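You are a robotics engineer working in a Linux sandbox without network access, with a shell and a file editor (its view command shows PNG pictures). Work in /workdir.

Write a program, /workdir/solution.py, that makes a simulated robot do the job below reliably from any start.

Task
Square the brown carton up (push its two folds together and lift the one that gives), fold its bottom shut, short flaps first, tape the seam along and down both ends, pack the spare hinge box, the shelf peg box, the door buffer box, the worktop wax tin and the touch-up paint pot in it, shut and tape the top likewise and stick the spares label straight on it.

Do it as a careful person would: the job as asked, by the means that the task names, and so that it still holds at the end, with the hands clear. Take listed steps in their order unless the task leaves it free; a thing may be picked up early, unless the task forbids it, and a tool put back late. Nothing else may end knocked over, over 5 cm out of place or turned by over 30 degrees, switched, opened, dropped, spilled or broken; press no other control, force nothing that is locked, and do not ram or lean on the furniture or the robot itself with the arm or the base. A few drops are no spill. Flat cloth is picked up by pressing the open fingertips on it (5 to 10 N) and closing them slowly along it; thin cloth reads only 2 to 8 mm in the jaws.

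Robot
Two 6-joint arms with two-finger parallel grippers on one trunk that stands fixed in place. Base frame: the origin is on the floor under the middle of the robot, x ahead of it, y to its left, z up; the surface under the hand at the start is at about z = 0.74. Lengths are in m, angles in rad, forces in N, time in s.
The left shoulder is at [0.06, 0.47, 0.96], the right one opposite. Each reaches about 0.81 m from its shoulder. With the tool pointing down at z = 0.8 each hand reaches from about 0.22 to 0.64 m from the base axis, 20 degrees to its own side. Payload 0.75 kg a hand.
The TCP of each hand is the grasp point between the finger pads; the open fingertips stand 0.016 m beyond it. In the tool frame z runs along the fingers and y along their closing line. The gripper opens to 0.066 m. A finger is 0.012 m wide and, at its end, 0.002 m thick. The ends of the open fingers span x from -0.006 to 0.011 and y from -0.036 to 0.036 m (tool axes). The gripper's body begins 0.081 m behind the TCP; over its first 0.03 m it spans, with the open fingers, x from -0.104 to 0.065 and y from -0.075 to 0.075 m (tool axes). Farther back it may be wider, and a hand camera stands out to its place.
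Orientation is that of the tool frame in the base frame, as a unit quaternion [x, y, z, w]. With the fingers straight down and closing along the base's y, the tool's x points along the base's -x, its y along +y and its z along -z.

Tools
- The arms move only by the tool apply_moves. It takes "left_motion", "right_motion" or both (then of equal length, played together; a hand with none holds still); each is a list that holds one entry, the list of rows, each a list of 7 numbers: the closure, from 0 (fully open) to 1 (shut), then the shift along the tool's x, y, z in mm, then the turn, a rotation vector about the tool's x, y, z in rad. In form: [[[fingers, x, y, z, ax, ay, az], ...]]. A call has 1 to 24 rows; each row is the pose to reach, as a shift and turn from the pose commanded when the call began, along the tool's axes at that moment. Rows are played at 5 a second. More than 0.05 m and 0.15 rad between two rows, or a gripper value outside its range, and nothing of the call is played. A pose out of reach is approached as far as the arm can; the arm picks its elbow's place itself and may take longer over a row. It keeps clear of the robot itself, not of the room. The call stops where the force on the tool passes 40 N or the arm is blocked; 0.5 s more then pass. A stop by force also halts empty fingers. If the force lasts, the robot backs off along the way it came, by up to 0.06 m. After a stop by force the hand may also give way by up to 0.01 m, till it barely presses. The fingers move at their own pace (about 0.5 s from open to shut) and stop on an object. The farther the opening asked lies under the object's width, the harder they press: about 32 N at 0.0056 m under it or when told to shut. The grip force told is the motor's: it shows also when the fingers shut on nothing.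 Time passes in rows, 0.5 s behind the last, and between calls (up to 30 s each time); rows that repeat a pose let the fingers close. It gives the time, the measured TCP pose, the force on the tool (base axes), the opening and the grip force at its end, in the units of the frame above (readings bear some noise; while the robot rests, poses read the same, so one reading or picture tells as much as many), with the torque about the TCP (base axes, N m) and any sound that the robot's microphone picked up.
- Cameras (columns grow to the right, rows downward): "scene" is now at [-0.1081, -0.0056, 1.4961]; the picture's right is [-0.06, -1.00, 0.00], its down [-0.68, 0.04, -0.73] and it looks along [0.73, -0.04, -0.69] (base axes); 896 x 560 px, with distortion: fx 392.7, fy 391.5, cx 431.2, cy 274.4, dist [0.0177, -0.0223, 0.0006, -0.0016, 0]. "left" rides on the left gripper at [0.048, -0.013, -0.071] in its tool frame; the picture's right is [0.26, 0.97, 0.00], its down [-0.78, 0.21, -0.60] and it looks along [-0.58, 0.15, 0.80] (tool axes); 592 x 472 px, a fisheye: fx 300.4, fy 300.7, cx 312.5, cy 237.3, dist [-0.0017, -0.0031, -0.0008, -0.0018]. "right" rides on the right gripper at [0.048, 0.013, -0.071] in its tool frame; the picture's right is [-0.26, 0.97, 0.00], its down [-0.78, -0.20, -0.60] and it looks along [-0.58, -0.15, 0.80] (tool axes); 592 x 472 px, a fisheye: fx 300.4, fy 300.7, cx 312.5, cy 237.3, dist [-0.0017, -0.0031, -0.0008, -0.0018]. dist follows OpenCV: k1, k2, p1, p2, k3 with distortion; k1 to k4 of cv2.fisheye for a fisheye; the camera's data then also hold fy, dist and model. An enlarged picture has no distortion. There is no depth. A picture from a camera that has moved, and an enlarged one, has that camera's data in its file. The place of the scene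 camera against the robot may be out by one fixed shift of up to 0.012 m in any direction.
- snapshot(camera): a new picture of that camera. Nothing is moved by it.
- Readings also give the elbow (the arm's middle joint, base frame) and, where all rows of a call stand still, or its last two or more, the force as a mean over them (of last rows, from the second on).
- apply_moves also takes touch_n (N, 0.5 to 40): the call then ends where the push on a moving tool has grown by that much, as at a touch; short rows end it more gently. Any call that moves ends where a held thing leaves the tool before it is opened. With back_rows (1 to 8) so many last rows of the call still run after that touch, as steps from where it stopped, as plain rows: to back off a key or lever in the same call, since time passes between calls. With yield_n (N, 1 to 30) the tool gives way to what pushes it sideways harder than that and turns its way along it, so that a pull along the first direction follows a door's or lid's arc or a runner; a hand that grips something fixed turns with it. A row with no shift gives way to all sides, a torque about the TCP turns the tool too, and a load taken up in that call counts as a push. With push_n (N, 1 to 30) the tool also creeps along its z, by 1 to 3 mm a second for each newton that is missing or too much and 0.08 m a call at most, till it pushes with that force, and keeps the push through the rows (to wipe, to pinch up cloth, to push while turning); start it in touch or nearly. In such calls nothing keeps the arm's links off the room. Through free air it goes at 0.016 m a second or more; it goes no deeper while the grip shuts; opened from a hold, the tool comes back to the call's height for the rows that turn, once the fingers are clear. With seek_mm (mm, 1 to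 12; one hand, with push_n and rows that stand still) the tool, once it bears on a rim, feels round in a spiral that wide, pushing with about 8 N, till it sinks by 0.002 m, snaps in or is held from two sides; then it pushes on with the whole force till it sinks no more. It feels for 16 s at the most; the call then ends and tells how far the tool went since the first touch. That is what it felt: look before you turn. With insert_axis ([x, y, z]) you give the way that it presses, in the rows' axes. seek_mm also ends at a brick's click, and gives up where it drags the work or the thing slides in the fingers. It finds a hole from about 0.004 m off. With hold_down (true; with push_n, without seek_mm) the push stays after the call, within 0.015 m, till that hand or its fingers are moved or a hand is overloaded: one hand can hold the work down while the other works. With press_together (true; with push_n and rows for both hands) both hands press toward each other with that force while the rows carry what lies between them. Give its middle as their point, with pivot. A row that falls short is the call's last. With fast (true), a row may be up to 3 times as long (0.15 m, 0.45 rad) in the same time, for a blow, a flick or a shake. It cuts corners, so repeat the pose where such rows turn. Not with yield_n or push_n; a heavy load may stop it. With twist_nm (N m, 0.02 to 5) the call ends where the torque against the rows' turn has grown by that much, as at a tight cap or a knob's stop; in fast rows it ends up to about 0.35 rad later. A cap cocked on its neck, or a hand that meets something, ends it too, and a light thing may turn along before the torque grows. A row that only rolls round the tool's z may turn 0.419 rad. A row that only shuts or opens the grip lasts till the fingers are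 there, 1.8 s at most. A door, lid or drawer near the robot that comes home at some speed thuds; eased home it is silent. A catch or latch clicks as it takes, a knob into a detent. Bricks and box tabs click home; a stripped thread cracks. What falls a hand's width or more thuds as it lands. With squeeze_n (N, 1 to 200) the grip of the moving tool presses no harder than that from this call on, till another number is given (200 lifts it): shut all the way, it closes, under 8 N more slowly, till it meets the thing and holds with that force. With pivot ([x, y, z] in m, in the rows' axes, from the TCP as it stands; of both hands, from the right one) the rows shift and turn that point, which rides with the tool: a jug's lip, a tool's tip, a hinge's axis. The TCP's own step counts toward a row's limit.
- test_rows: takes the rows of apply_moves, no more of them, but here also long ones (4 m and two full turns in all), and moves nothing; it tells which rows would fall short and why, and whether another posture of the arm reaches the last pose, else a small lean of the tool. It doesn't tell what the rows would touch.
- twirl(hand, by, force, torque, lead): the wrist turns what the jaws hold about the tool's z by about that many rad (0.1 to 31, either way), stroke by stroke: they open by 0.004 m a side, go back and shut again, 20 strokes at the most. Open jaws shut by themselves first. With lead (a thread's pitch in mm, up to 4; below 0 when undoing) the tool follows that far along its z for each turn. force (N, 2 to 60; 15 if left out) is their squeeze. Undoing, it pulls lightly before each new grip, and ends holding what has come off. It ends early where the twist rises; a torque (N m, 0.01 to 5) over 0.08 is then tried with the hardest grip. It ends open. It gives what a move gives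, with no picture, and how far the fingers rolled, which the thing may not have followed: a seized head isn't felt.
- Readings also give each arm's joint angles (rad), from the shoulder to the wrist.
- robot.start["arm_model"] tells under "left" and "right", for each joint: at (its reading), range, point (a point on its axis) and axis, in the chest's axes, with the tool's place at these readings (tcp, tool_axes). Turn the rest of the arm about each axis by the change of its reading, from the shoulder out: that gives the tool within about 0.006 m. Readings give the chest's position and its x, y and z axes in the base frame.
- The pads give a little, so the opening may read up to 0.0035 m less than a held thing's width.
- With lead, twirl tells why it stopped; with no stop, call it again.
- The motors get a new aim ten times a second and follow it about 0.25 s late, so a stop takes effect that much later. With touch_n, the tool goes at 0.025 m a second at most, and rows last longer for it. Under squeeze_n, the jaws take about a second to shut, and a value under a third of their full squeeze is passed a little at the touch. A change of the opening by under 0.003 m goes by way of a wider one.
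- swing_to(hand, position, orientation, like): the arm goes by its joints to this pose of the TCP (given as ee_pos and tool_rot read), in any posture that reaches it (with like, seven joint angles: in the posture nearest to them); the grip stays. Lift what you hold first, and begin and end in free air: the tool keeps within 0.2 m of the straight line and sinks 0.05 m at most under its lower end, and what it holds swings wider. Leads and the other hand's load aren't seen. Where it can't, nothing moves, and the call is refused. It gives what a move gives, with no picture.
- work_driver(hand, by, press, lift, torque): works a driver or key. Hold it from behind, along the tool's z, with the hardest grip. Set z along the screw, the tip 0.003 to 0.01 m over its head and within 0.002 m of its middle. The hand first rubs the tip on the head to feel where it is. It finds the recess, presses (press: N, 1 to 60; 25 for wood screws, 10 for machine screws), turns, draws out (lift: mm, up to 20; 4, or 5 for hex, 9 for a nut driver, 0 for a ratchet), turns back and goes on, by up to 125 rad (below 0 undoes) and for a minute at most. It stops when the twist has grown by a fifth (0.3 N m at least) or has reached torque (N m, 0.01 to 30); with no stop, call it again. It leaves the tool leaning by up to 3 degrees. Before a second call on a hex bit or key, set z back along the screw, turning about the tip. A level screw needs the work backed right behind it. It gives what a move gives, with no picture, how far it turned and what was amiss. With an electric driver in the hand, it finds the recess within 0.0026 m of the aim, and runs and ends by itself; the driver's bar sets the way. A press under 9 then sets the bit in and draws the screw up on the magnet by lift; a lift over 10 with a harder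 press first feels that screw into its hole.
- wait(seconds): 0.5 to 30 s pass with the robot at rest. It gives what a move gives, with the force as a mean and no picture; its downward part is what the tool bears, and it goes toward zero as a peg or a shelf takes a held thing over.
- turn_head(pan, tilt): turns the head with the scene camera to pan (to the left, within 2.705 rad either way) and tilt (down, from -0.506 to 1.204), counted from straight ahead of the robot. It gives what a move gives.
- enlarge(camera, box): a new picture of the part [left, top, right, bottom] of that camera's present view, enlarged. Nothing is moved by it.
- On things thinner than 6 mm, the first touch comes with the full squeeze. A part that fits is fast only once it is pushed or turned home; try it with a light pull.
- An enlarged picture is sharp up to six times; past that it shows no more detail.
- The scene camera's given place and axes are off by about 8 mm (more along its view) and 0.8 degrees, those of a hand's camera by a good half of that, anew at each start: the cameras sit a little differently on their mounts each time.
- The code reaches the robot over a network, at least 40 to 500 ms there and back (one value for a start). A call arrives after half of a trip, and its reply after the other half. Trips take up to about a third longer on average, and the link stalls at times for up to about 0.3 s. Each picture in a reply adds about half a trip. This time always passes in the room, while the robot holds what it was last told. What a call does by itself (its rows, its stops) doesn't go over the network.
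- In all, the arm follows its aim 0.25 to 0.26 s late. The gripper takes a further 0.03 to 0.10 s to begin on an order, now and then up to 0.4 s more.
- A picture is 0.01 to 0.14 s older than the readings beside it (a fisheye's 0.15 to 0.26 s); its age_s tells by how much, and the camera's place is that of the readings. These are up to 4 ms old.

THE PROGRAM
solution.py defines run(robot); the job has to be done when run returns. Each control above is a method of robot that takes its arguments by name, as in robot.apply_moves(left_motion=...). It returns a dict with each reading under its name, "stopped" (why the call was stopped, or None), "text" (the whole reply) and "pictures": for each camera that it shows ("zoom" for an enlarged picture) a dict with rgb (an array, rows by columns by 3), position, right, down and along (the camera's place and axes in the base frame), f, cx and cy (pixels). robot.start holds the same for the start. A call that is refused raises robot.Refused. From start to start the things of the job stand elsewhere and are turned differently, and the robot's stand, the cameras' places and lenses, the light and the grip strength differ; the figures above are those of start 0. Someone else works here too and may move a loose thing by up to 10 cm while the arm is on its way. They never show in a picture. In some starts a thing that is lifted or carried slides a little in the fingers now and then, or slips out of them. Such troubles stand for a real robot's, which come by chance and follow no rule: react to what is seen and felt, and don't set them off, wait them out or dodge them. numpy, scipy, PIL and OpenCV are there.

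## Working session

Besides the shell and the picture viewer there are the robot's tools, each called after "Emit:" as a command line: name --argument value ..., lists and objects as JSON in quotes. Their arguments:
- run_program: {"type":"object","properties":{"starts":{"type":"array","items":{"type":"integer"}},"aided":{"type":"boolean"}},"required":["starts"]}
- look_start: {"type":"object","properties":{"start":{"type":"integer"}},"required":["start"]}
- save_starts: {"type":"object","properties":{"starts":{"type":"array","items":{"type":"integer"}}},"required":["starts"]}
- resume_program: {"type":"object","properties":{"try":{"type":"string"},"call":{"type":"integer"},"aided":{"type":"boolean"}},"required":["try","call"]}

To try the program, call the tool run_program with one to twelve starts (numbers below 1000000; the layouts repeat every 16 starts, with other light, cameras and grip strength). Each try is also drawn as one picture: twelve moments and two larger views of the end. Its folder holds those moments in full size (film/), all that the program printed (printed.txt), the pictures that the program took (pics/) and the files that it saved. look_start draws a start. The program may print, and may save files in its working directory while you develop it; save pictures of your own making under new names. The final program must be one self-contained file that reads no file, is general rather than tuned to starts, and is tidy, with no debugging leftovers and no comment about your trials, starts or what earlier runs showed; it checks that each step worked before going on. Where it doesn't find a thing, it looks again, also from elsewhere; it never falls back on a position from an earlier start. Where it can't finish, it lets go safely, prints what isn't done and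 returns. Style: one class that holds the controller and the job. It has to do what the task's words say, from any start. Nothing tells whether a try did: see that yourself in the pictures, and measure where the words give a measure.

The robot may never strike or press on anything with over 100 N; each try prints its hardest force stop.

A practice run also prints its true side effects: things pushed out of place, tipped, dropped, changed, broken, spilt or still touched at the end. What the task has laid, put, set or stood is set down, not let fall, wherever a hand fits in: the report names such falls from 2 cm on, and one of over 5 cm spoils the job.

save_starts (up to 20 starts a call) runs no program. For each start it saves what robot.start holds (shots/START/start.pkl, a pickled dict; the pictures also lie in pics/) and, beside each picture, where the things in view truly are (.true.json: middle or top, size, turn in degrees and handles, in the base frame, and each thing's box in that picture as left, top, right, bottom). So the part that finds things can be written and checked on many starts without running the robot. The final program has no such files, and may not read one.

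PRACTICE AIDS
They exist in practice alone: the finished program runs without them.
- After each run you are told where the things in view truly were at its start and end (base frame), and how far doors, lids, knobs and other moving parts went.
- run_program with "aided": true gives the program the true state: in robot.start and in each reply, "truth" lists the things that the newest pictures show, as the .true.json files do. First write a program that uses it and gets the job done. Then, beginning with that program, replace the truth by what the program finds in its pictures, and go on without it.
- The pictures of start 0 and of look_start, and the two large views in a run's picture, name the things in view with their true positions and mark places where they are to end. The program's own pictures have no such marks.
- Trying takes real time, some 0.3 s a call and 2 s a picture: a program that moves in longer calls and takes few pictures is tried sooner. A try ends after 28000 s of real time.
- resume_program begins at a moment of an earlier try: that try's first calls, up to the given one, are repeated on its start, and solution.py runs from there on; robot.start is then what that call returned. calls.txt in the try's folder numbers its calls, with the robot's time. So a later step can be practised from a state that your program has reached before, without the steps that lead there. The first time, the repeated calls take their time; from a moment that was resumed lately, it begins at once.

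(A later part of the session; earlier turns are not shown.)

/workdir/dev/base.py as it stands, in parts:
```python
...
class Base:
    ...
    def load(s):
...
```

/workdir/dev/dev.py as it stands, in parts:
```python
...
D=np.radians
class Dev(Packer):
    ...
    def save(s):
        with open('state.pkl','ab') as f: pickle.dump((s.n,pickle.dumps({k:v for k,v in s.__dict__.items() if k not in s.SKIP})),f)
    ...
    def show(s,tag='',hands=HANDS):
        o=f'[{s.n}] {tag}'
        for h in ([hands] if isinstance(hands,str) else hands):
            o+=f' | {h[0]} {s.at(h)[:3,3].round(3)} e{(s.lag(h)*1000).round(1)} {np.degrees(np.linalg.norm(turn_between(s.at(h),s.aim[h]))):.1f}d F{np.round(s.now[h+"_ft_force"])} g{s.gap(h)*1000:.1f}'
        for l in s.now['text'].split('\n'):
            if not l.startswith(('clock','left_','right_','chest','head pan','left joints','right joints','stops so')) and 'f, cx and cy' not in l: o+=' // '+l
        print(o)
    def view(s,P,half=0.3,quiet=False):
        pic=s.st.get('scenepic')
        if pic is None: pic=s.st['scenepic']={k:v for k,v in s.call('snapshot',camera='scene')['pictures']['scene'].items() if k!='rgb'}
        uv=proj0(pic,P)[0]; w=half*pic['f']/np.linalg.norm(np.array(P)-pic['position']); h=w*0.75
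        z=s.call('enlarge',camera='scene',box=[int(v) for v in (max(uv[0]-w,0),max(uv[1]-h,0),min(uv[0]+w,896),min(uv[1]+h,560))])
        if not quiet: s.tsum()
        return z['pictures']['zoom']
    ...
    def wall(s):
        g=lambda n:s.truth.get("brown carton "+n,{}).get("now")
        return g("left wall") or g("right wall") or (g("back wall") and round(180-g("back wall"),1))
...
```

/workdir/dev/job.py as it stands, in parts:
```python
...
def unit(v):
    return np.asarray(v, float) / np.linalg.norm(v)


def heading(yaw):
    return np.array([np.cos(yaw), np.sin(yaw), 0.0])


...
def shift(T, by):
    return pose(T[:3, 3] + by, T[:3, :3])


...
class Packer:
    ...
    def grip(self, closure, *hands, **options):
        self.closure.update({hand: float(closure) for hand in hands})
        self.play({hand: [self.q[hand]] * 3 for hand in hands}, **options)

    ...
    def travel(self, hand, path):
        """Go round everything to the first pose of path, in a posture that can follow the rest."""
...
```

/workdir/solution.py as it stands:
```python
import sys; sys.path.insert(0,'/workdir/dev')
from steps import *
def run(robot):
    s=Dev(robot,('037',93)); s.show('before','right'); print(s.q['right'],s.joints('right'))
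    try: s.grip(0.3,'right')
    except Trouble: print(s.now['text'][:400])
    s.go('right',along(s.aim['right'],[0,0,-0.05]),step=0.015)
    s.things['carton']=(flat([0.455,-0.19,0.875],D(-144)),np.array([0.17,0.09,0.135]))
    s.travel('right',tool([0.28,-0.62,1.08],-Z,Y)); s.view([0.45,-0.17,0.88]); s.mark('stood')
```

View /workdir/start0/pics/000_scene.png

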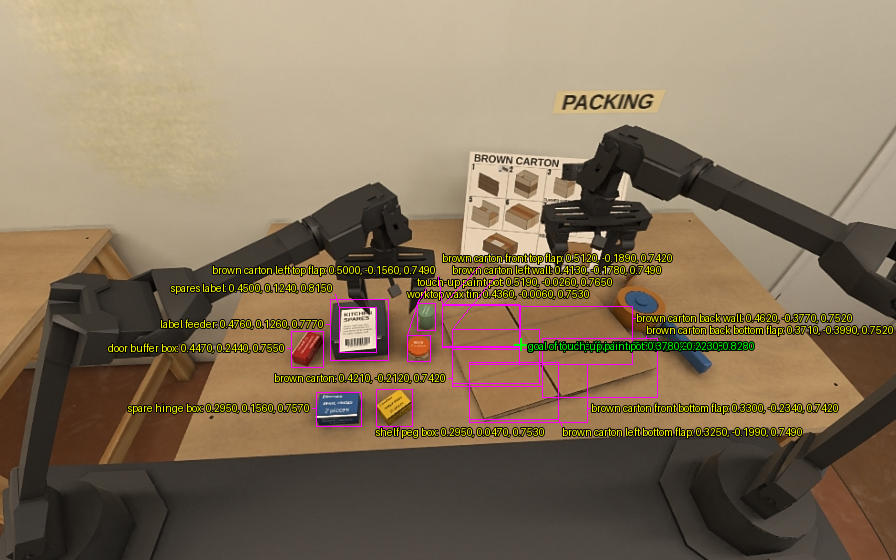

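```bash
cd /workdir; ls runs | tail -5; ls runs/038*; ls runs/038*/pics; python3 - <<'E'
import json
t=json.load(open('/workdir/shots/13/pics/000_scene.true.json'))
for x in (t if isinstance(t,list) else t['things']): print(json.dumps(x)[:420])
E
cat dev/gun.py dev/layouts.py
```

```text
034_start13
035_start13
036_start13
037_start13
038_start13
calls.txt
film
film.png
pics
printed.txt
solution.py
state.pkl
127_scene.json
127_scene.png
128_zoom.json
128_zoom.png
{"name": "brown carton", "centre": [0.487, -0.142, 0.742], "size": [0.24, 0.101, 0.004], "yaw": -112.0, "tilt": 0, "foot_top_z": [0.74, 0.743]}
{"name": "spare hinge box", "centre": [0.392, 0.192, 0.757], "size": [0.078, 0.05, 0.034], "yaw": 100.0, "tilt": 0, "foot_top_z": [0.74, 0.774], "box": [273, 363, 318, 402]}
{"name": "brown carton inside", "top": [0.445, -0.126, 0.828], "size": [0.228, 0.158], "yaw": -112.0}
{"name": "shelf peg box", "centre": [0.338, 0.027, 0.753], "size": [0.058, 0.04, 0.026], "yaw": -52.0, "tilt": 0, "foot_top_z": [0.74, 0.766], "box": [361, 379, 397, 417]}
{"name": "door buffer box", "centre": [0.494, 0.179, 0.755], "size": [0.07, 0.036, 0.03], "yaw": -62.0, "tilt": 0, "foot_top_z": [0.74, 0.77], "box": [288, 325, 327, 358]}
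{"name": "worktop wax tin", "centre": [0.37, 0.286, 0.753], "size": [0.052, 0.052, 0.027], "yaw": -118.0, "tilt": 0, "foot_top_z": [0.74, 0.767], "box": [230, 383, 261, 413]}
{"name": "touch-up paint pot", "centre": [0.48, 0.069, 0.765], "size": [0.042, 0.042, 0.05], "yaw": -167.0, "tilt": 0, "foot_top_z": [0.74, 0.79], "box": [347, 324, 369, 353]}
{"name": "spares label", "centre": [0.609, 0.121, 0.815], "size": [0.076, 0.114, 0.0], "yaw": -94.0, "tilt": 0, "foot_top_z": [0.814, 0.816], "box": [313, 266, 352, 302]}
{"name": "brown carton left bottom flap", "centre": [0.416, -0.076, 0.749], "handles": [[0.374, -0.089, 0.75]], "moves": "turns", "axis": [-0.37, -0.93, 0.03], "pivot": [0.456, -0.092, 0.749], "now": 0.0, "shut_open": [90.0, 0.0], "box": [385, 338, 469, 386]}
{"name": "brown carton front bottom flap", "centre": [0.399, -0.107, 0.742], "handles": [[0.381, -0.058, 0.742]], "moves": "turns", "axis": [0.37, 0.93, 0.0], "pivot": [0.439, -0.123, 0.742], "now": 0.0, "shut_open": [90.0, 0.0], "box": [384, 356, 495, 399]}
{"name": "brown carton back bottom flap", "centre": [0.337, -0.265, 0.752], "handles": [[0.29, -0.289, 0.752]], "moves": "turns", "axis": [-0.37, -0.93, 0.0], "pivot": [0.377, -0.281, 0.752], "now": 0.0, "shut_open": [90.0, 0.0], "box": [463, 354, 584, 416]}
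{"name": "brown carton left wall", "centre": [0.499, -0.109, 0.749], "moves": "turns", "axis": [-0.93, 0.37, 0.0], "pivot": [0.468, -0.188, 0.75], "now": 2.0, "shut_open": [90.0, 0.0], "box": [395, 308, 478, 353]}
{"name": "label feeder", "centre": [0.635, 0.119, 0.777], "size": [0.12, 0.118, 0.075], "yaw": -94.0, "tilt": 0, "foot_top_z": [0.74, 0.815], "box": [306, 259, 365, 313]}
{"name": "brown carton back wall", "centre": [0.424, -0.3, 0.752], "moves": "turns", "axis": [-0.93, 0.37, 0.0], "pivot": [0.38, -0.412, 0.75], "now": 178.0, "shut_open": [90.0, 0.0], "box": [470, 319, 586, 380]}
{"name": "brown carton left top flap", "centre": [0.583, -0.143, 0.749], "handles": [[0.615, -0.155, 0.749]], "moves": "turns", "axis": [0.37, 0.93, -0.03], "pivot": [0.543, -0.127, 0.749], "now": 0.0, "shut_open": [90.0, 0.0], "box": [410, 284, 482, 320]}
{"name": "brown carton front top flap", "centre": [0.574, -0.177, 0.742], "handles": [[0.606, -0.189, 0.742]], "moves": "turns", "axis": [-0.37, -0.93, 0.0], "pivot": [0.534, -0.161, 0.742], "now": 0.0, "shut_open": [90.0, 0.0], "box": [477, 296, 485, 320]}
from ctl import *
def gunframe(c,yaw):
    u=np.array([np.cos(yaw),np.sin(yaw),0]); return pose(c,np.column_stack([u,np.cross(Z,u),Z]))
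ROLLER=np.array([0.142,-0.051,0.0])
def gripframe(u=-0.06,el=D(70),w=0.0):
    return frame([u,-0.017,w],[np.cos(el),0,-np.sin(el)],y=[0,1,0])
def gunat(P,pitch,fwd):
    """gun frame with roller centre at P, nose pitched down"""
    u=np.cos(pitch)*fwd-np.sin(pitch)*Z; v=np.sin(pitch)*fwd+np.cos(pitch)*Z
    return along(pose(P,np.column_stack([u,v,np.cross(u,v)])),-ROLLER)
def gtruth(s):
    t=s.truth.get('blue tape gun'); print('   gun',None if t is None else {k:v for k,v in t.items() if k not in('name','box')})
H=gripframe(-0.078,D(27),-0.004); HI=np.linalg.inv(H); X=np.array([1.,0,0]); Y=np.array([0,1.,0])
def hor(a): return np.array([np.cos(a),np.sin(a),0])
def takegun(s,G):
    T=G@H; s.swing('right',shift(T,0.1*Z),like=min(ik('right',T),key=lambda q:abs(q[3])))
    s.go(right=[shift(T,0.04*Z)]); s.mv('right',T,step=0.01); s.go(gr=1.,hold=3)
    s.load={'right':(-4.5*Z,(HI@[0.02,0,-0.004,1])[:3])}; s.by('right',0.25*Z,step=0.02)
def roller(s): return (s.at('right')@HI@[*ROLLER,1])[:3]
import json,glob,numpy as np,cv2,pickle
def truth(s):
    o={}
    for f in sorted(glob.glob(f'/workdir/shots/{s}/pics/000_*.true.json')):
        d=json.load(open(f))
        for t in (d if isinstance(d,list) else d.get('things',d)): o[t['name']]=t
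    return o
if __name__=='__main__':
  from base import *
  tiles=[]
  for s in range(16):
    T=truth(s); pic=loadpic(f'/workdir/shots/{s}/pics/000_scene')
    res=0.003; xs=np.arange(0.95,0.1,-res); ys=np.arange(0.5,-0.85,-res)
    P=np.stack([xs[:,None]+0*ys,0*xs[:,None]+ys,0.74+0*xs[:,None]*ys],-1)
    uv=project(pic,P.reshape(-1,3)).reshape(len(xs),len(ys),2).astype(np.float32)
    im=cv2.remap(pic['rgb'],uv[...,0],uv[...,1],cv2.INTER_LINEAR)
    px=lambda p:(int((0.5-p[1])/res),int((0.95-p[0])/res))
    for x in (0.2,0.4,0.6,0.8): im[int((0.95-x)/res),::5]=255
    for y in (-0.6,-0.4,-0.2,0,0.2,0.4): im[::5,int((0.5-y)/res)]=255
    for n,t in T.items():
        if 'size' in t and 'centre' in t and n!='spares label':
            c=np.array(t['centre'][:2]); a=np.array([np.cos(D(t['yaw'])),np.sin(D(t['yaw']))]); b=np.array([-a[1],a[0]]); w,h=np.array(t['size'][:2])/2
            if n=='brown carton': c=c+0.085*a; w,h=0.205,0.1345
            cv2.polylines(im,[np.array([px(c+i*w*a+j*h*b) for i,j in((1,1),(1,-1),(-1,-1),(-1,1))])],True,(0,255,255),1)
    cv2.putText(im,str(s),(3,18),0,0.6,(255,255,0),2); tiles.append(im)
  cv2.imwrite('/workdir/tmp/m.png',np.vstack([np.hstack(tiles[i:i+4]) for i in range(0,16,4)])[...,::-1])
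```

```bash
cd /workdir; python3 - <<'E'
from PIL import Image
a=Image.open('runs/038_start13/pics/127_scene.png').convert('RGB'); b=Image.open('runs/038_start13/pics/128_zoom.png').convert('RGB')
b=b.resize((int(b.width*560/b.height),560))
W=Image.new('RGB',(a.width+b.width,560)); W.paste(a,(0,0)); W.paste(b,(a.width,0)); W.save('tmp/m.png')
E
ls runs/00[1-5]*/pics | head -60; cat runs/038*/printed.txt | tail; tail -8 runs/038*/calls.txt
```

```text
runs/002_start0/pics:
000_left.json
000_left.png
000_right.json
000_right.png
000_scene.json
000_scene.png
003_scene.json
003_scene.png
004_zoom.json
004_zoom.png
005_zoom.json
005_zoom.png
006_zoom.json
006_zoom.png
007_zoom.json
007_zoom.png
008_zoom.json
008_zoom.png
009_zoom.json
009_zoom.png
010_zoom.json
010_zoom.png

runs/003_start0/pics:
000_left.json
000_left.png
000_right.json
000_right.png
000_scene.json
000_scene.png
006_right.json
006_right.png
007_zoom.json
007_zoom.png
012_right.json
012_right.png
013_zoom.json
013_zoom.png
018_right.json
018_right.png
019_zoom.json
019_zoom.png
024_right.json
024_right.png
025_zoom.json
025_zoom.png
030_right.json
030_right.png
031_zoom.json
031_zoom.png
036_right.json
036_right.png
037_zoom.json
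037_zoom.png

runs/004_start3/pics:
000_left.json
000_left.png
000_right.json
left_mean force: [0.44, -0.21, 0.11]
left_moment: [-0.01, 0.01, -0.02]
left_finger_gap: 0.0
left_finger_force: 14.9
left_joint angles: [0.079, -0.401, 0.0, 1.902, 0.007, 1.646, 0.084]
left_elbow: [-0.0013, 0.4772, 1.2551]
right_ee_pos: [0.3429, -0.2425, 1.0096]
right_tool
   T[98] wall 65.0 | bot R-1.5 B-0.2 | top R0.8 | ([0.429, -0.122, 0.876], -143.0, 90)
== stood [98]
91 257.7 s apply_moves
92 262.1 s apply_moves
93 263.5 s apply_moves
94 265.9 s apply_moves
95 267.4 s apply_moves
96 272.6 s apply_moves
97 272.7 s snapshot
98 273.0 s enlarge
```

View /workdir/tmp/m.png

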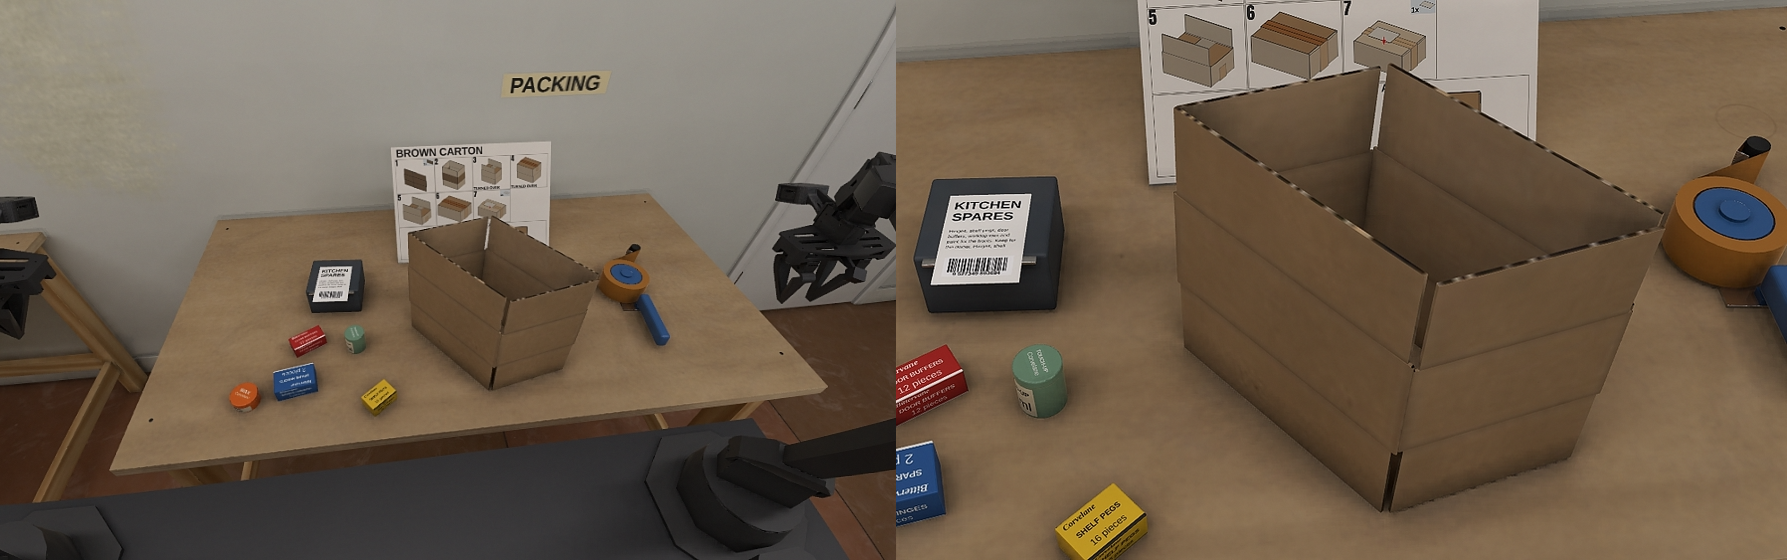

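```bash
cd /workdir; python3 dev/mont.py 002 4-7 2 800
```

```text
/workdir/runs/002_start0 4 (1600, 1004)
```

View /workdir/tmp/m.png

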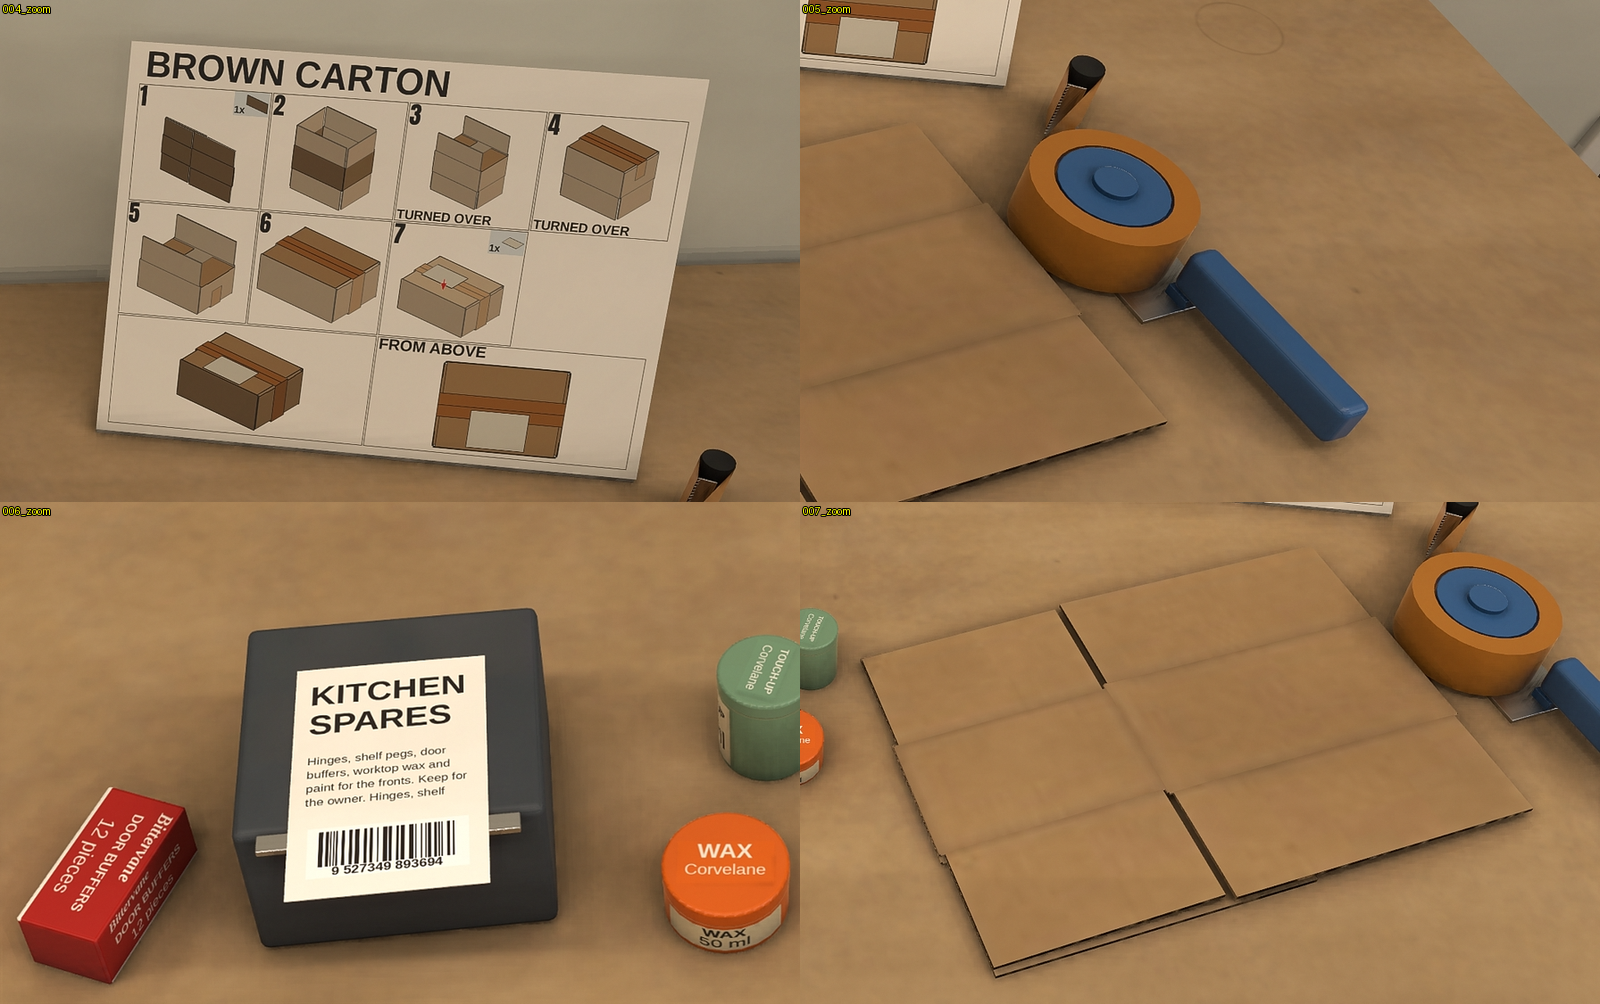

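```bash
cd /workdir; python3 dev/mont.py 003 zoom 3 600; grep -l -i "gun" runs/*/solution.py | tr '\n' ' '
```

```text
/workdir/runs/003_start0 6 (1800, 1200)
runs/003_start0/solution.py runs/027_start0/solution.py runs/028_start0/solution.py runs/029_start0/solution.py runs/030_start0/solution.py runs/031_start0/solution.py runs/032_start0/solution.py runs/033_start0/solution.py 
```

View /workdir/tmp/m.png

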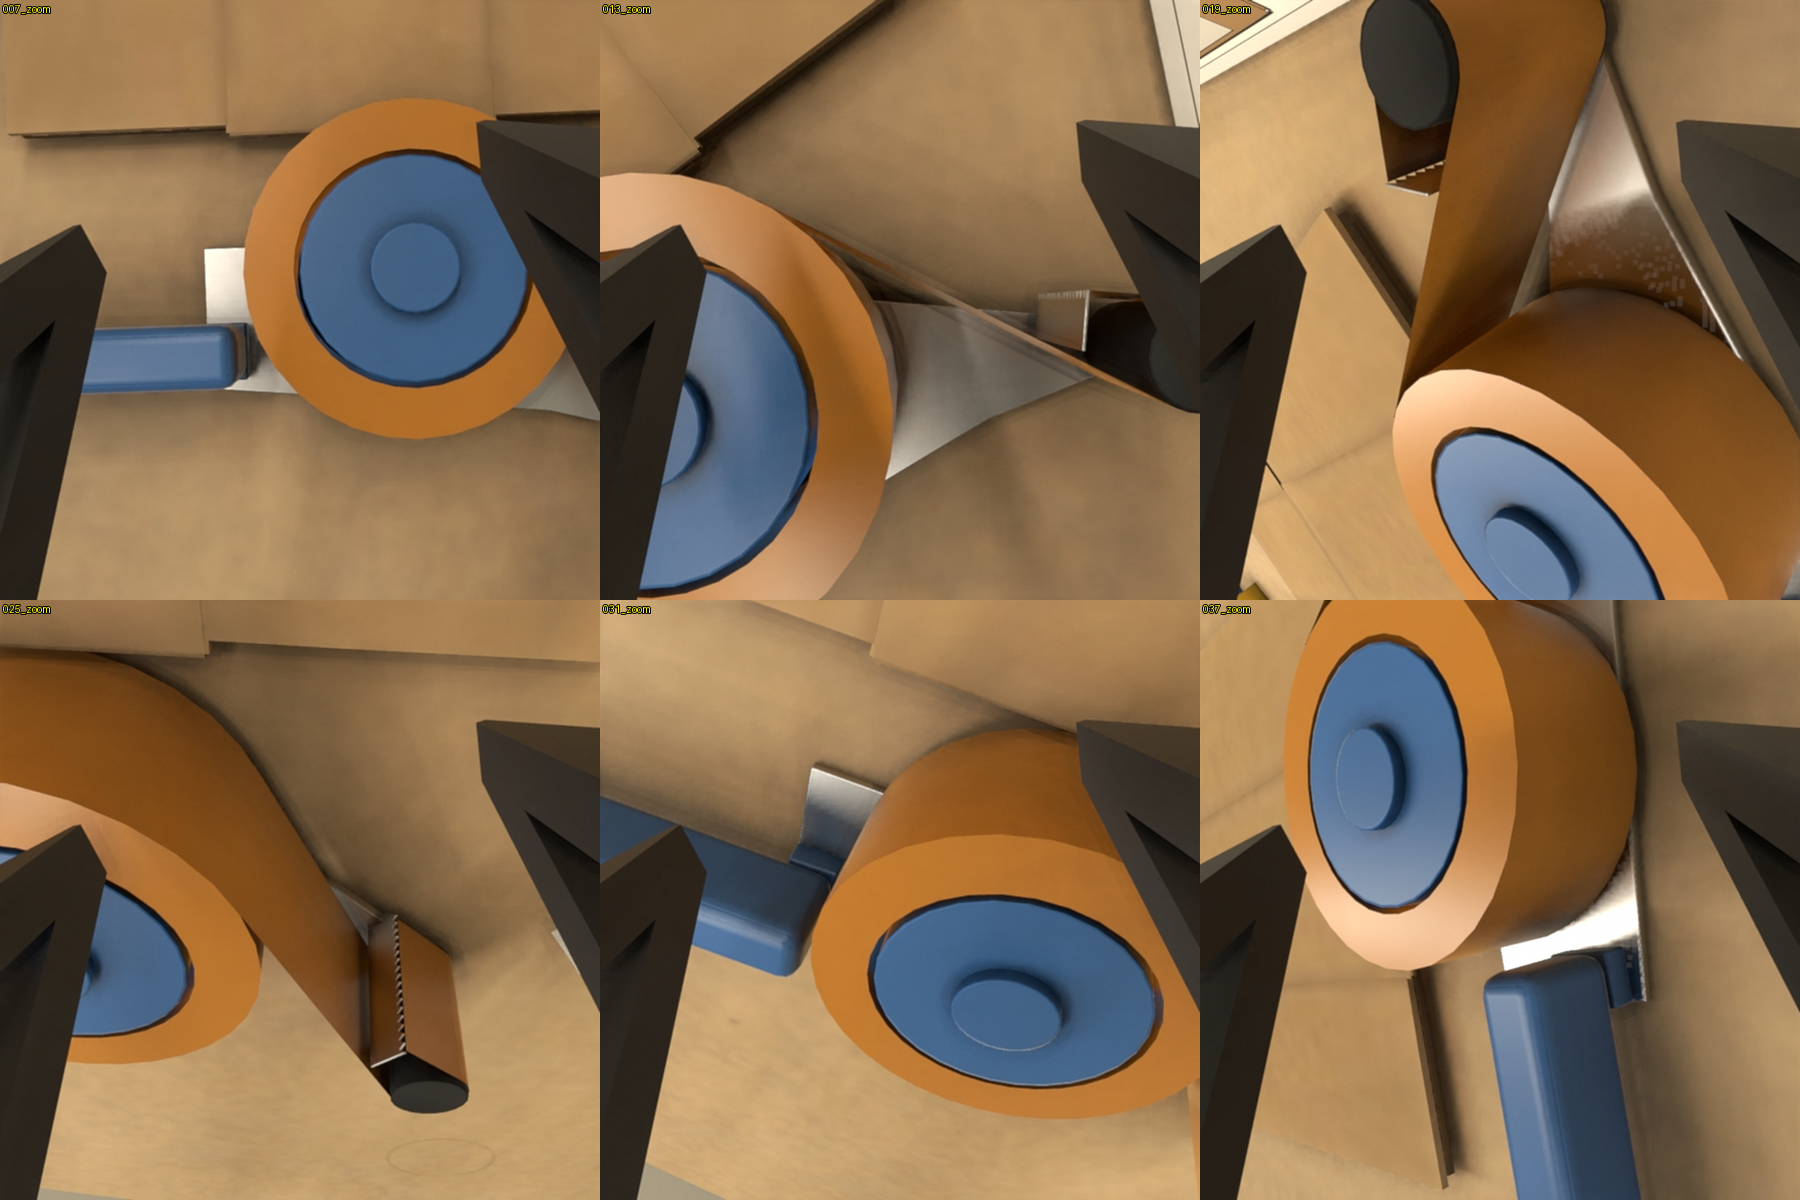

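```bash
cd /workdir; cat >> dev/steps.py <<'E'
def tube(s,base=0.74):
    """corners FL,FR,BR,BL of the standing tube from truth"""
    t=s.st['seen']['brown carton']; a=heading(D(t['yaw'])); up=s.st.get('up',-1); n=np.cross(a,up*Z); ph=D(s.wall() or s.st.get('ph',90)); s.st['ph']=np.degrees(ph)
    e=np.cos(ph)*a+np.sin(ph)*n; F=np.array([*t['centre'][:2],0]); c=np.array([F-0.12*a,F+0.12*a,F+0.12*a+0.17*e,F-0.12*a+0.17*e])
    return c,a,e
def flap_pt(Hn,m,ang,r,off=0.0):
    return Hn+r*(np.sin(ang)*m+np.cos(ang)*Z)+off*(-np.cos(ang)*m+np.sin(ang)*Z)
E
cat > solution.py <<'E'
import sys; sys.path.insert(0,'/workdir/dev')
from steps import *
def run(robot):
    s=Dev(robot,('038',98)); V=[0.45,-0.2,0.9]; s.view(V,0.25)
    c,a,e=tube(s); Hn=(c[1]+c[2])/2+0.925*Z; m=-unit(a-e*(a@e))
    s.grip(1,'right')
    def P(ang,off=0.002,el=70): return tip(flap_pt(Hn,m,D(ang),0.06,off),m*np.cos(D(el))-Z*np.sin(D(el)),np.cross(Z,m))
    path=[shift(P(0,0.03,55),0.06*Z),P(0,0.03,55)]+[P(t,el=55+t/4) for t in range(0,131,10)]
    s.travel('right',path); s.go('right',path[1:3],step=0.015); s.show('touch','right')
    for k in (6,9,12):
        s.go('right',path[k-3:k],step=0.01); s.show(f'k{k}','right'); s.view(V,0.25)
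    s.by('right',0.1*Z); s.view(V,0.25)
E
python3 dev/dry.py 13 r
```

```text
dry ok 110 0.1 s
```

Emit:
run_program --starts '[13]' --aided true

```text
start 13: the program ran to its end; ended at 15 s after 13 calls; force stops 0; side effects: none; picture: runs/039_start13/film.png
truly, at the start (base frame, m): brown carton middle [0.487, -0.142, 0.742], turned -112.0 degrees; spare hinge box middle [0.392, 0.192, 0.757], turned 100.0 degrees; brown carton inside top [0.445, -0.126, 0.828], turned -112.0 degrees; shelf peg box middle [0.338, 0.027, 0.753], turned -52.0 degrees; door buffer box middle [0.494, 0.179, 0.755], turned -62.0 degrees; worktop wax tin middle [0.37, 0.286, 0.753], turned -118.0 degrees; touch-up paint pot middle [0.48, 0.069, 0.765], turned -167.0 degrees; spares label middle [0.609, 0.121, 0.815], turned -94.0 degrees; brown carton left bottom flap middle [0.416, -0.076, 0.749], turned to 0.0 degrees (shut 90.0, open 0.0); brown carton front bottom flap middle [0.399, -0.107, 0.742], turned to 0.0 degrees (shut 90.0, open 0.0); brown carton back bottom flap middle [0.337, -0.265, 0.752], turned to 0.0 degrees (shut 90.0, open 0.0); brown carton left wall middle [0.499, -0.109, 0.749], turned to 2.0 degrees (shut 90.0, open 0.0); label feeder middle [0.635, 0.119, 0.777], turned -94.0 degrees; brown carton back wall middle [0.424, -0.3, 0.752], turned to 178.0 degrees (shut 90.0, open 0.0); brown carton left top flap middle [0.583, -0.143, 0.749], turned to 0.0 degrees (shut 90.0, open 0.0); brown carton front top flap middle [0.574, -0.177, 0.742], turned to 0.0 degrees (shut 90.0, open 0.0)
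truly, at the end (base frame, m): brown carton middle [0.487, -0.142, 0.742], turned -112.0 degrees; spare hinge box middle [0.392, 0.192, 0.757], turned 100.0 degrees; brown carton inside top [0.445, -0.126, 0.828], turned -112.0 degrees; shelf peg box middle [0.338, 0.027, 0.753], turned -52.0 degrees; door buffer box middle [0.494, 0.179, 0.755], turned -62.0 degrees; worktop wax tin middle [0.37, 0.286, 0.753], turned -118.0 degrees; touch-up paint pot middle [0.48, 0.069, 0.765], turned -167.0 degrees; spares label middle [0.609, 0.121, 0.815], turned -94.0 degrees; brown carton back top flap middle [0.511, -0.335, 0.752], turned to 0.0 degrees (shut 90.0, open 0.0); brown carton back wall middle [0.424, -0.3, 0.752], turned to 178.0 degrees (shut 90.0, open 0.0); brown carton back bottom flap middle [0.337, -0.265, 0.752], turned to 0.0 degrees (shut 90.0, open 0.0); label feeder middle [0.635, 0.119, 0.777], turned -94.0 degrees; brown carton front top flap middle [0.574, -0.177, 0.742], turned to 0.0 degrees (shut 90.0, open 0.0); brown carton left bottom flap middle [0.416, -0.076, 0.749], turned to 0.0 degrees (shut 90.0, open 0.0); blue tape gun middle [0.546, -0.595, 0.769], turned -8.0 degrees; brown carton left top flap middle [0.583, -0.143, 0.749], turned to 0.0 degrees (shut 90.0, open 0.0)
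truly, parts that move: brown carton left bottom flap turns from 90 (shut) to 0 (open) degrees: 0 at the start, 0 to 0 on the way, 0 at the end; brown carton front bottom flap turns from 90 (shut) to 0 (open) degrees: 0 at the start, 0 to 0 on the way, 0 at the end; brown carton back bottom flap turns from 90 (shut) to 0 (open) degrees: 0 at the start, 0 to 0 on the way, 0 at the end; brown carton left wall turns from 90 (shut) to 0 (open) degrees: 2 at the start, 2 to 2 on the way, 2 at the end; brown carton back wall turns from 90 (shut) to 0 (open) degrees: 178 at the start, 178 to 178 on the way, 178 at the end; brown carton left top flap turns from 90 (shut) to 0 (open) degrees: 0 at the start, 0 to 0 on the way, 0 at the end; brown carton front top flap turns from 90 (shut) to 0 (open) degrees: 0 at the start, 0 to 0 on the way, 0 at the end; brown carton back top flap turns from 90 (shut) to 0 (open) degrees: 0 at the start, 0 to 0 on the way, 0 at the end
   T[2] wall 2.0 | bot L0.0 F0.0 B0.0 | top L0.0 F0.0 | ([0.487, -0.142, 0.742], -112.0, 0)
[5] touch | r [ 0.401 -0.33   0.997] e[-1.3 -0.4 -1.3] 0.4d F[-2. -2. -0.] g0.0
[6] k6 | r [ 0.433 -0.341  0.992] e[ 0.  -0.8 -0.7] 0.5d F[-2. -1. -1.] g0.0
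   T[7] wall 2.0 | bot F0.0 B0.0 | top L0.0 F0.0 B0.0 | ([0.487, -0.142, 0.742], -112.0, 0)
[8] k9 | r [ 0.455 -0.35   0.97 ] e[-0.8 -1.  -1.4] 0.5d F[-1. -1. -1.] g0.0
   T[9] wall 2.0 | bot F0.0 B0.0 | top L0.0 F0.0 B0.0 | ([0.487, -0.142, 0.742], -112.0, 0)
[10] k12 | r [ 0.466 -0.353  0.942] e[-0.5 -0.7 -0.4] 0.3d F[-2. -1. -1.] g0.0
   T[11] wall 2.0 | bot F0.0 B0.0 | top L0.0 F0.0 B0.0 | ([0.487, -0.142, 0.742], -112.0, 0)
   T[13] wall 2.0 | bot L0.0 B0.0 | top L0.0 F0.0 B0.0 | ([0.487, -0.142, 0.742], -112.0, 0)
```

Emit:
resume_program --try "038_start13" --call 98 --aided true

```text
start 13: the program ran to its end; ended at 288 s after 12 calls; force stops 0; side effects: none; picture: runs/040_start13/film.png
truly, at the start (base frame, m): brown carton middle [0.487, -0.142, 0.742], turned -112.0 degrees; spare hinge box middle [0.392, 0.192, 0.757], turned 100.0 degrees; brown carton inside top [0.445, -0.126, 0.828], turned -112.0 degrees; shelf peg box middle [0.338, 0.027, 0.753], turned -52.0 degrees; door buffer box middle [0.494, 0.179, 0.755], turned -62.0 degrees; worktop wax tin middle [0.37, 0.286, 0.753], turned -118.0 degrees; touch-up paint pot middle [0.48, 0.069, 0.765], turned -167.0 degrees; spares label middle [0.609, 0.121, 0.815], turned -94.0 degrees; brown carton left bottom flap middle [0.416, -0.076, 0.749], turned to 0.0 degrees (shut 90.0, open 0.0); brown carton front bottom flap middle [0.399, -0.107, 0.742], turned to 0.0 degrees (shut 90.0, open 0.0); brown carton back bottom flap middle [0.337, -0.265, 0.752], turned to 0.0 degrees (shut 90.0, open 0.0); brown carton left wall middle [0.499, -0.109, 0.749], turned to 2.0 degrees (shut 90.0, open 0.0); label feeder middle [0.635, 0.119, 0.777], turned -94.0 degrees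; brown carton back wall middle [0.424, -0.3, 0.752], turned to 178.0 degrees (shut 90.0, open 0.0); brown carton left top flap middle [0.583, -0.143, 0.749], turned to 0.0 degrees (shut 90.0, open 0.0); brown carton front top flap middle [0.574, -0.177, 0.742], turned to 0.0 degrees (shut 90.0, open 0.0)
truly, at the end (base frame, m): brown carton middle [0.482, -0.115, 0.876], turned -136.0 degrees; spare hinge box middle [0.392, 0.192, 0.757], turned 100.0 degrees; shelf peg box middle [0.338, 0.027, 0.753], turned -52.0 degrees; door buffer box middle [0.494, 0.179, 0.755], turned -62.0 degrees; worktop wax tin middle [0.37, 0.286, 0.753], turned -118.0 degrees; touch-up paint pot middle [0.479, 0.074, 0.765], turned -164.0 degrees; spares label middle [0.609, 0.121, 0.815], turned -94.0 degrees; brown carton right bottom flap middle [0.419, -0.281, 0.966], turned to 1.5 degrees (shut 90.0, open 0.0); brown carton right wall middle [0.418, -0.281, 0.876], turned to 61.9 degrees (shut 90.0, open 0.0); brown carton back bottom flap middle [0.531, -0.281, 0.97], turned to -0.2 degrees (shut 90.0, open 0.0); brown carton front bottom flap middle [0.483, -0.115, 0.97], turned to 0.4 degrees (shut 90.0, open 0.0); brown carton back wall middle [0.531, -0.281, 0.876], turned to 118.1 degrees (shut 90.0, open 0.0); brown carton right top flap middle [0.418, -0.281, 0.787], turned to 0.8 degrees (shut 90.0, open 0.0); brown carton left bottom flap middle [0.595, -0.115, 0.966], turned to 0.6 degrees (shut 90.0, open 0.0); brown carton back top flap middle [0.53, -0.281, 0.783], turned to 0.4 degrees (shut 90.0, open 0.0); brown carton left wall middle [0.595, -0.115, 0.876], turned to 61.9 degrees (shut 90.0, open 0.0)
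truly, parts that move: brown carton left bottom flap turns from 90 (shut) to 0 (open) degrees: 0 at the start, 0 to 0.6 on the way, 0.6 at the end; brown carton front bottom flap turns from 90 (shut) to 0 (open) degrees: 0 at the start, 0 to 0.4 on the way, 0.4 at the end; brown carton back bottom flap turns from 90 (shut) to 0 (open) degrees: 0 at the start, -2.4 to 0 on the way, -0.2 at the end; brown carton left wall turns from 90 (shut) to 0 (open) degrees: 2 at the start, 2 to 61.9 on the way, 61.9 at the end; brown carton back wall turns from 90 (shut) to 0 (open) degrees: 178 at the start, 115 to 178 on the way, 118.1 at the end; brown carton left top flap turns from 90 (shut) to 0 (open) degrees: 0 at the start, 0 to 0 on the way, 0 at the end; brown carton front top flap turns from 90 (shut) to 0 (open) degrees: 0 at the start, 0 to 1 on the way, 0.8 at the end; brown carton right bottom flap turns from 90 (shut) to 0 (open) degrees: 5.5 at the start, -1.5 to 5.5 on the way, 1.5 at the end
   T[99] wall 65.0 | bot R-1.5 B-0.2 | top R0.8 | ([0.429, -0.122, 0.876], -143.0, 90)
[102] touch | r [ 0.328 -0.279  0.97 ] e[-11.4   0.8 -28.5] 0.7d F[-1. -1. -0.] g0.2
[103] k6 | r [ 0.359 -0.272  0.965] e[-12.1   0.9 -27.5] 0.8d F[-2. -1. -0.] g0.2
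   T[104] wall 65.0 | bot L0.6 R0.6 F0.4 B-0.2 | top R0.8 B0.4 | ([0.445, -0.122, 0.876], -139.0, 90)
[105] k9 | r [ 0.383 -0.266  0.946] e[-12.2   2.1 -26. ] 0.9d F[-3. -1. -0.] g0.2
   T[106] wall 64.5 | bot R1.4 F0.4 B-0.2 | top R0.8 F1.0 B0.4 | ([0.463, -0.119, 0.876], -137.0, 90)
[107] k12 | r [ 0.395 -0.263  0.918] e[-10.7   2.2 -24.4] 1.2d F[-4. -1.  2.] g0.2
   T[108] wall 61.9 | bot R2.0 F0.4 B-0.2 | top R0.8 F0.8 B0.4 | ([0.482, -0.115, 0.876], -136.0, 90)
   T[110] wall 61.9 | bot L0.6 R1.5 F0.4 B-0.2 | top R0.8 B0.4 | ([0.482, -0.115, 0.876], -136.0, 90)
```

```bash
cd /workdir; python3 dev/mont.py last zoom 3 480
```

```text
/workdir/runs/040_start13 6 (1440, 602)
```

View /workdir/tmp/m.png

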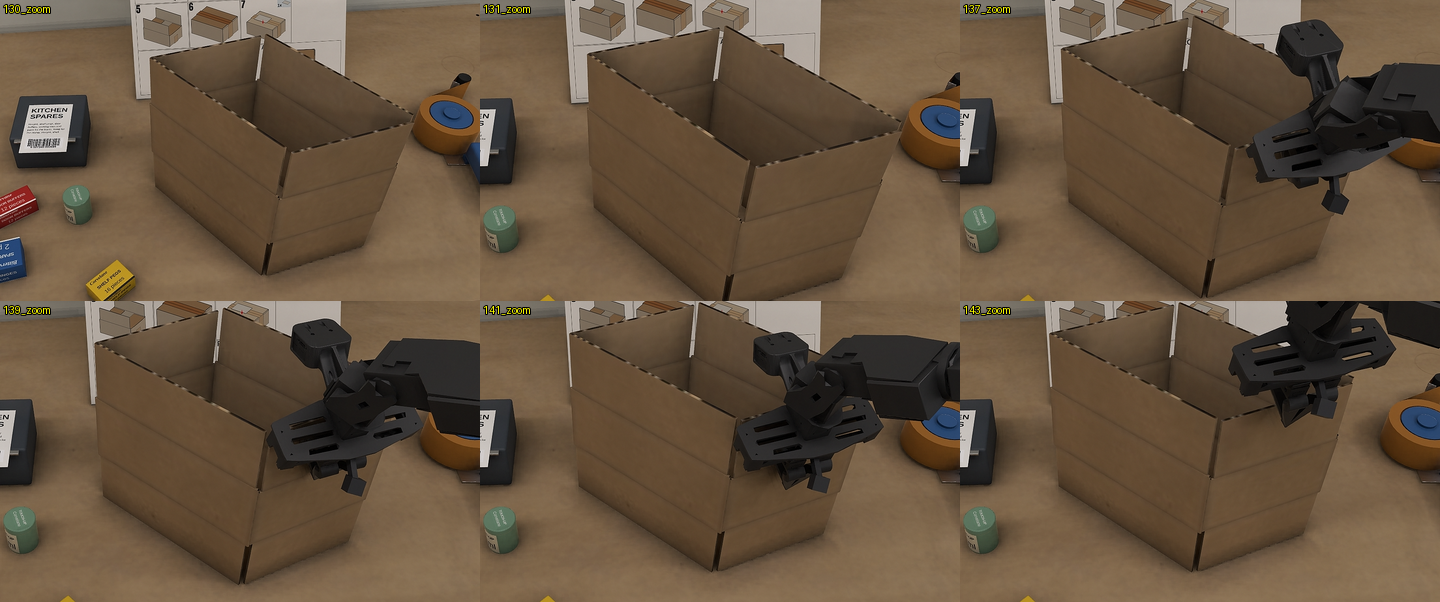

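```bash
cd /workdir; cat runs/038*/printed.txt | cut -c1-300 | head -12; echo; tail -12 runs/037*/printed.txt | cut -c1-300; grep -h -i "out of reach" runs/*/printed.txt | cut -c1-400 | tail -8
```

```text
[93] before | r [ 0.342 -0.242  1.009] e[10.5 -3.3 25.9] 4.7d F[-1. -7. 29.] g3.1
[ 0.2621 -0.025   2.1188  0.9627  1.1982  1.1895] [ 0.23  -0.065  2.094  1.     1.213  1.178]
clock: 265.9
left_ee_pos: [0.2952, 0.4499, 1.0809]
left_tool_rot: [-0.003, 1.0, -0.004, -0.002]
left_ft_force: [0.2, -1.0, 0.0]
left_mean force: [0.44, -0.21, 0.11]
left_moment: [-0.01, 0.01, -0.02]
left_finger_gap: 0.0
left_finger_force: 14.9
left_joint angles: [0.079, -0.401, 0.0, 1.902, 0.007, 1.646, 0.084]
left_elbow: [-0.0013, 0.4772, 1.2551]

  File "solution.py", line 6, in run
    standup(s,C,a,b,D(66.3),(0.43,-0.17),heading(D(-145)))
    ~~~~~~~^^^^^^^^^^^^^^^^^^^^^^^^^^^^^^^^^^^^^^^^^^^^^^^
  File "/workdir/dev/steps.py", line 33, in standup
    s.go('right',P[2:-2]); s.go('right',P[-2],step=0.005); s.grip(0.3,'right'); s.go('right',P[-1],step=0.015)
                                                           ~~~~~~^^^^^^^^^^^^^
  File "/workdir/dev/job.py", line 293, in grip
    self.play({hand: [self.q[hand]] * 3 for hand in hands}, **options)
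    ~~~~~~~~~^^^^^^^^^^^^^^^^^^^^^^^^^^^^^^^^^^^^^^^^^^^^^^^^^^^^^^^^^
  File "/workdir/dev/job.py", line 268, in play
    raise Trouble("a move fell short: " + (reply["stopped"] or "out of reach"))
job.Trouble: a move fell short: out of reach
[14 t=18.6] push | l [ 0.466 -0.032  0.767] err [13. 21.  7.] 1.5d F[-1.3  4.8  4.5] gap 0.0659 | r [ 0.417 -0.397  0.76 ] err [ -7. -14.  -3.] 1.8d F[-1.5 -4.  -0.9] gap 0.0663 // left hand out of reach, approached as far as the arm can: row 1 (row 1: joint 2 at its end (1 is at the shoulder); short by 0.005 m and 0.0 rad)
[14] up | r [ 0.408 -0.6    1.05 ] e[-2.  -0.7 -5.3] 3.0d F[-2.  1. -5.] g21.6 // right hand out of reach, approached as far as the arm can: row 10 (row 10: joint 4 at its end (1 is at the shoulder); short by 0.0 m and 0.07 rad)
    raise Trouble("a move fell short: " + (reply["stopped"] or "out of reach"))
job.Trouble: a move fell short: out of reach
```

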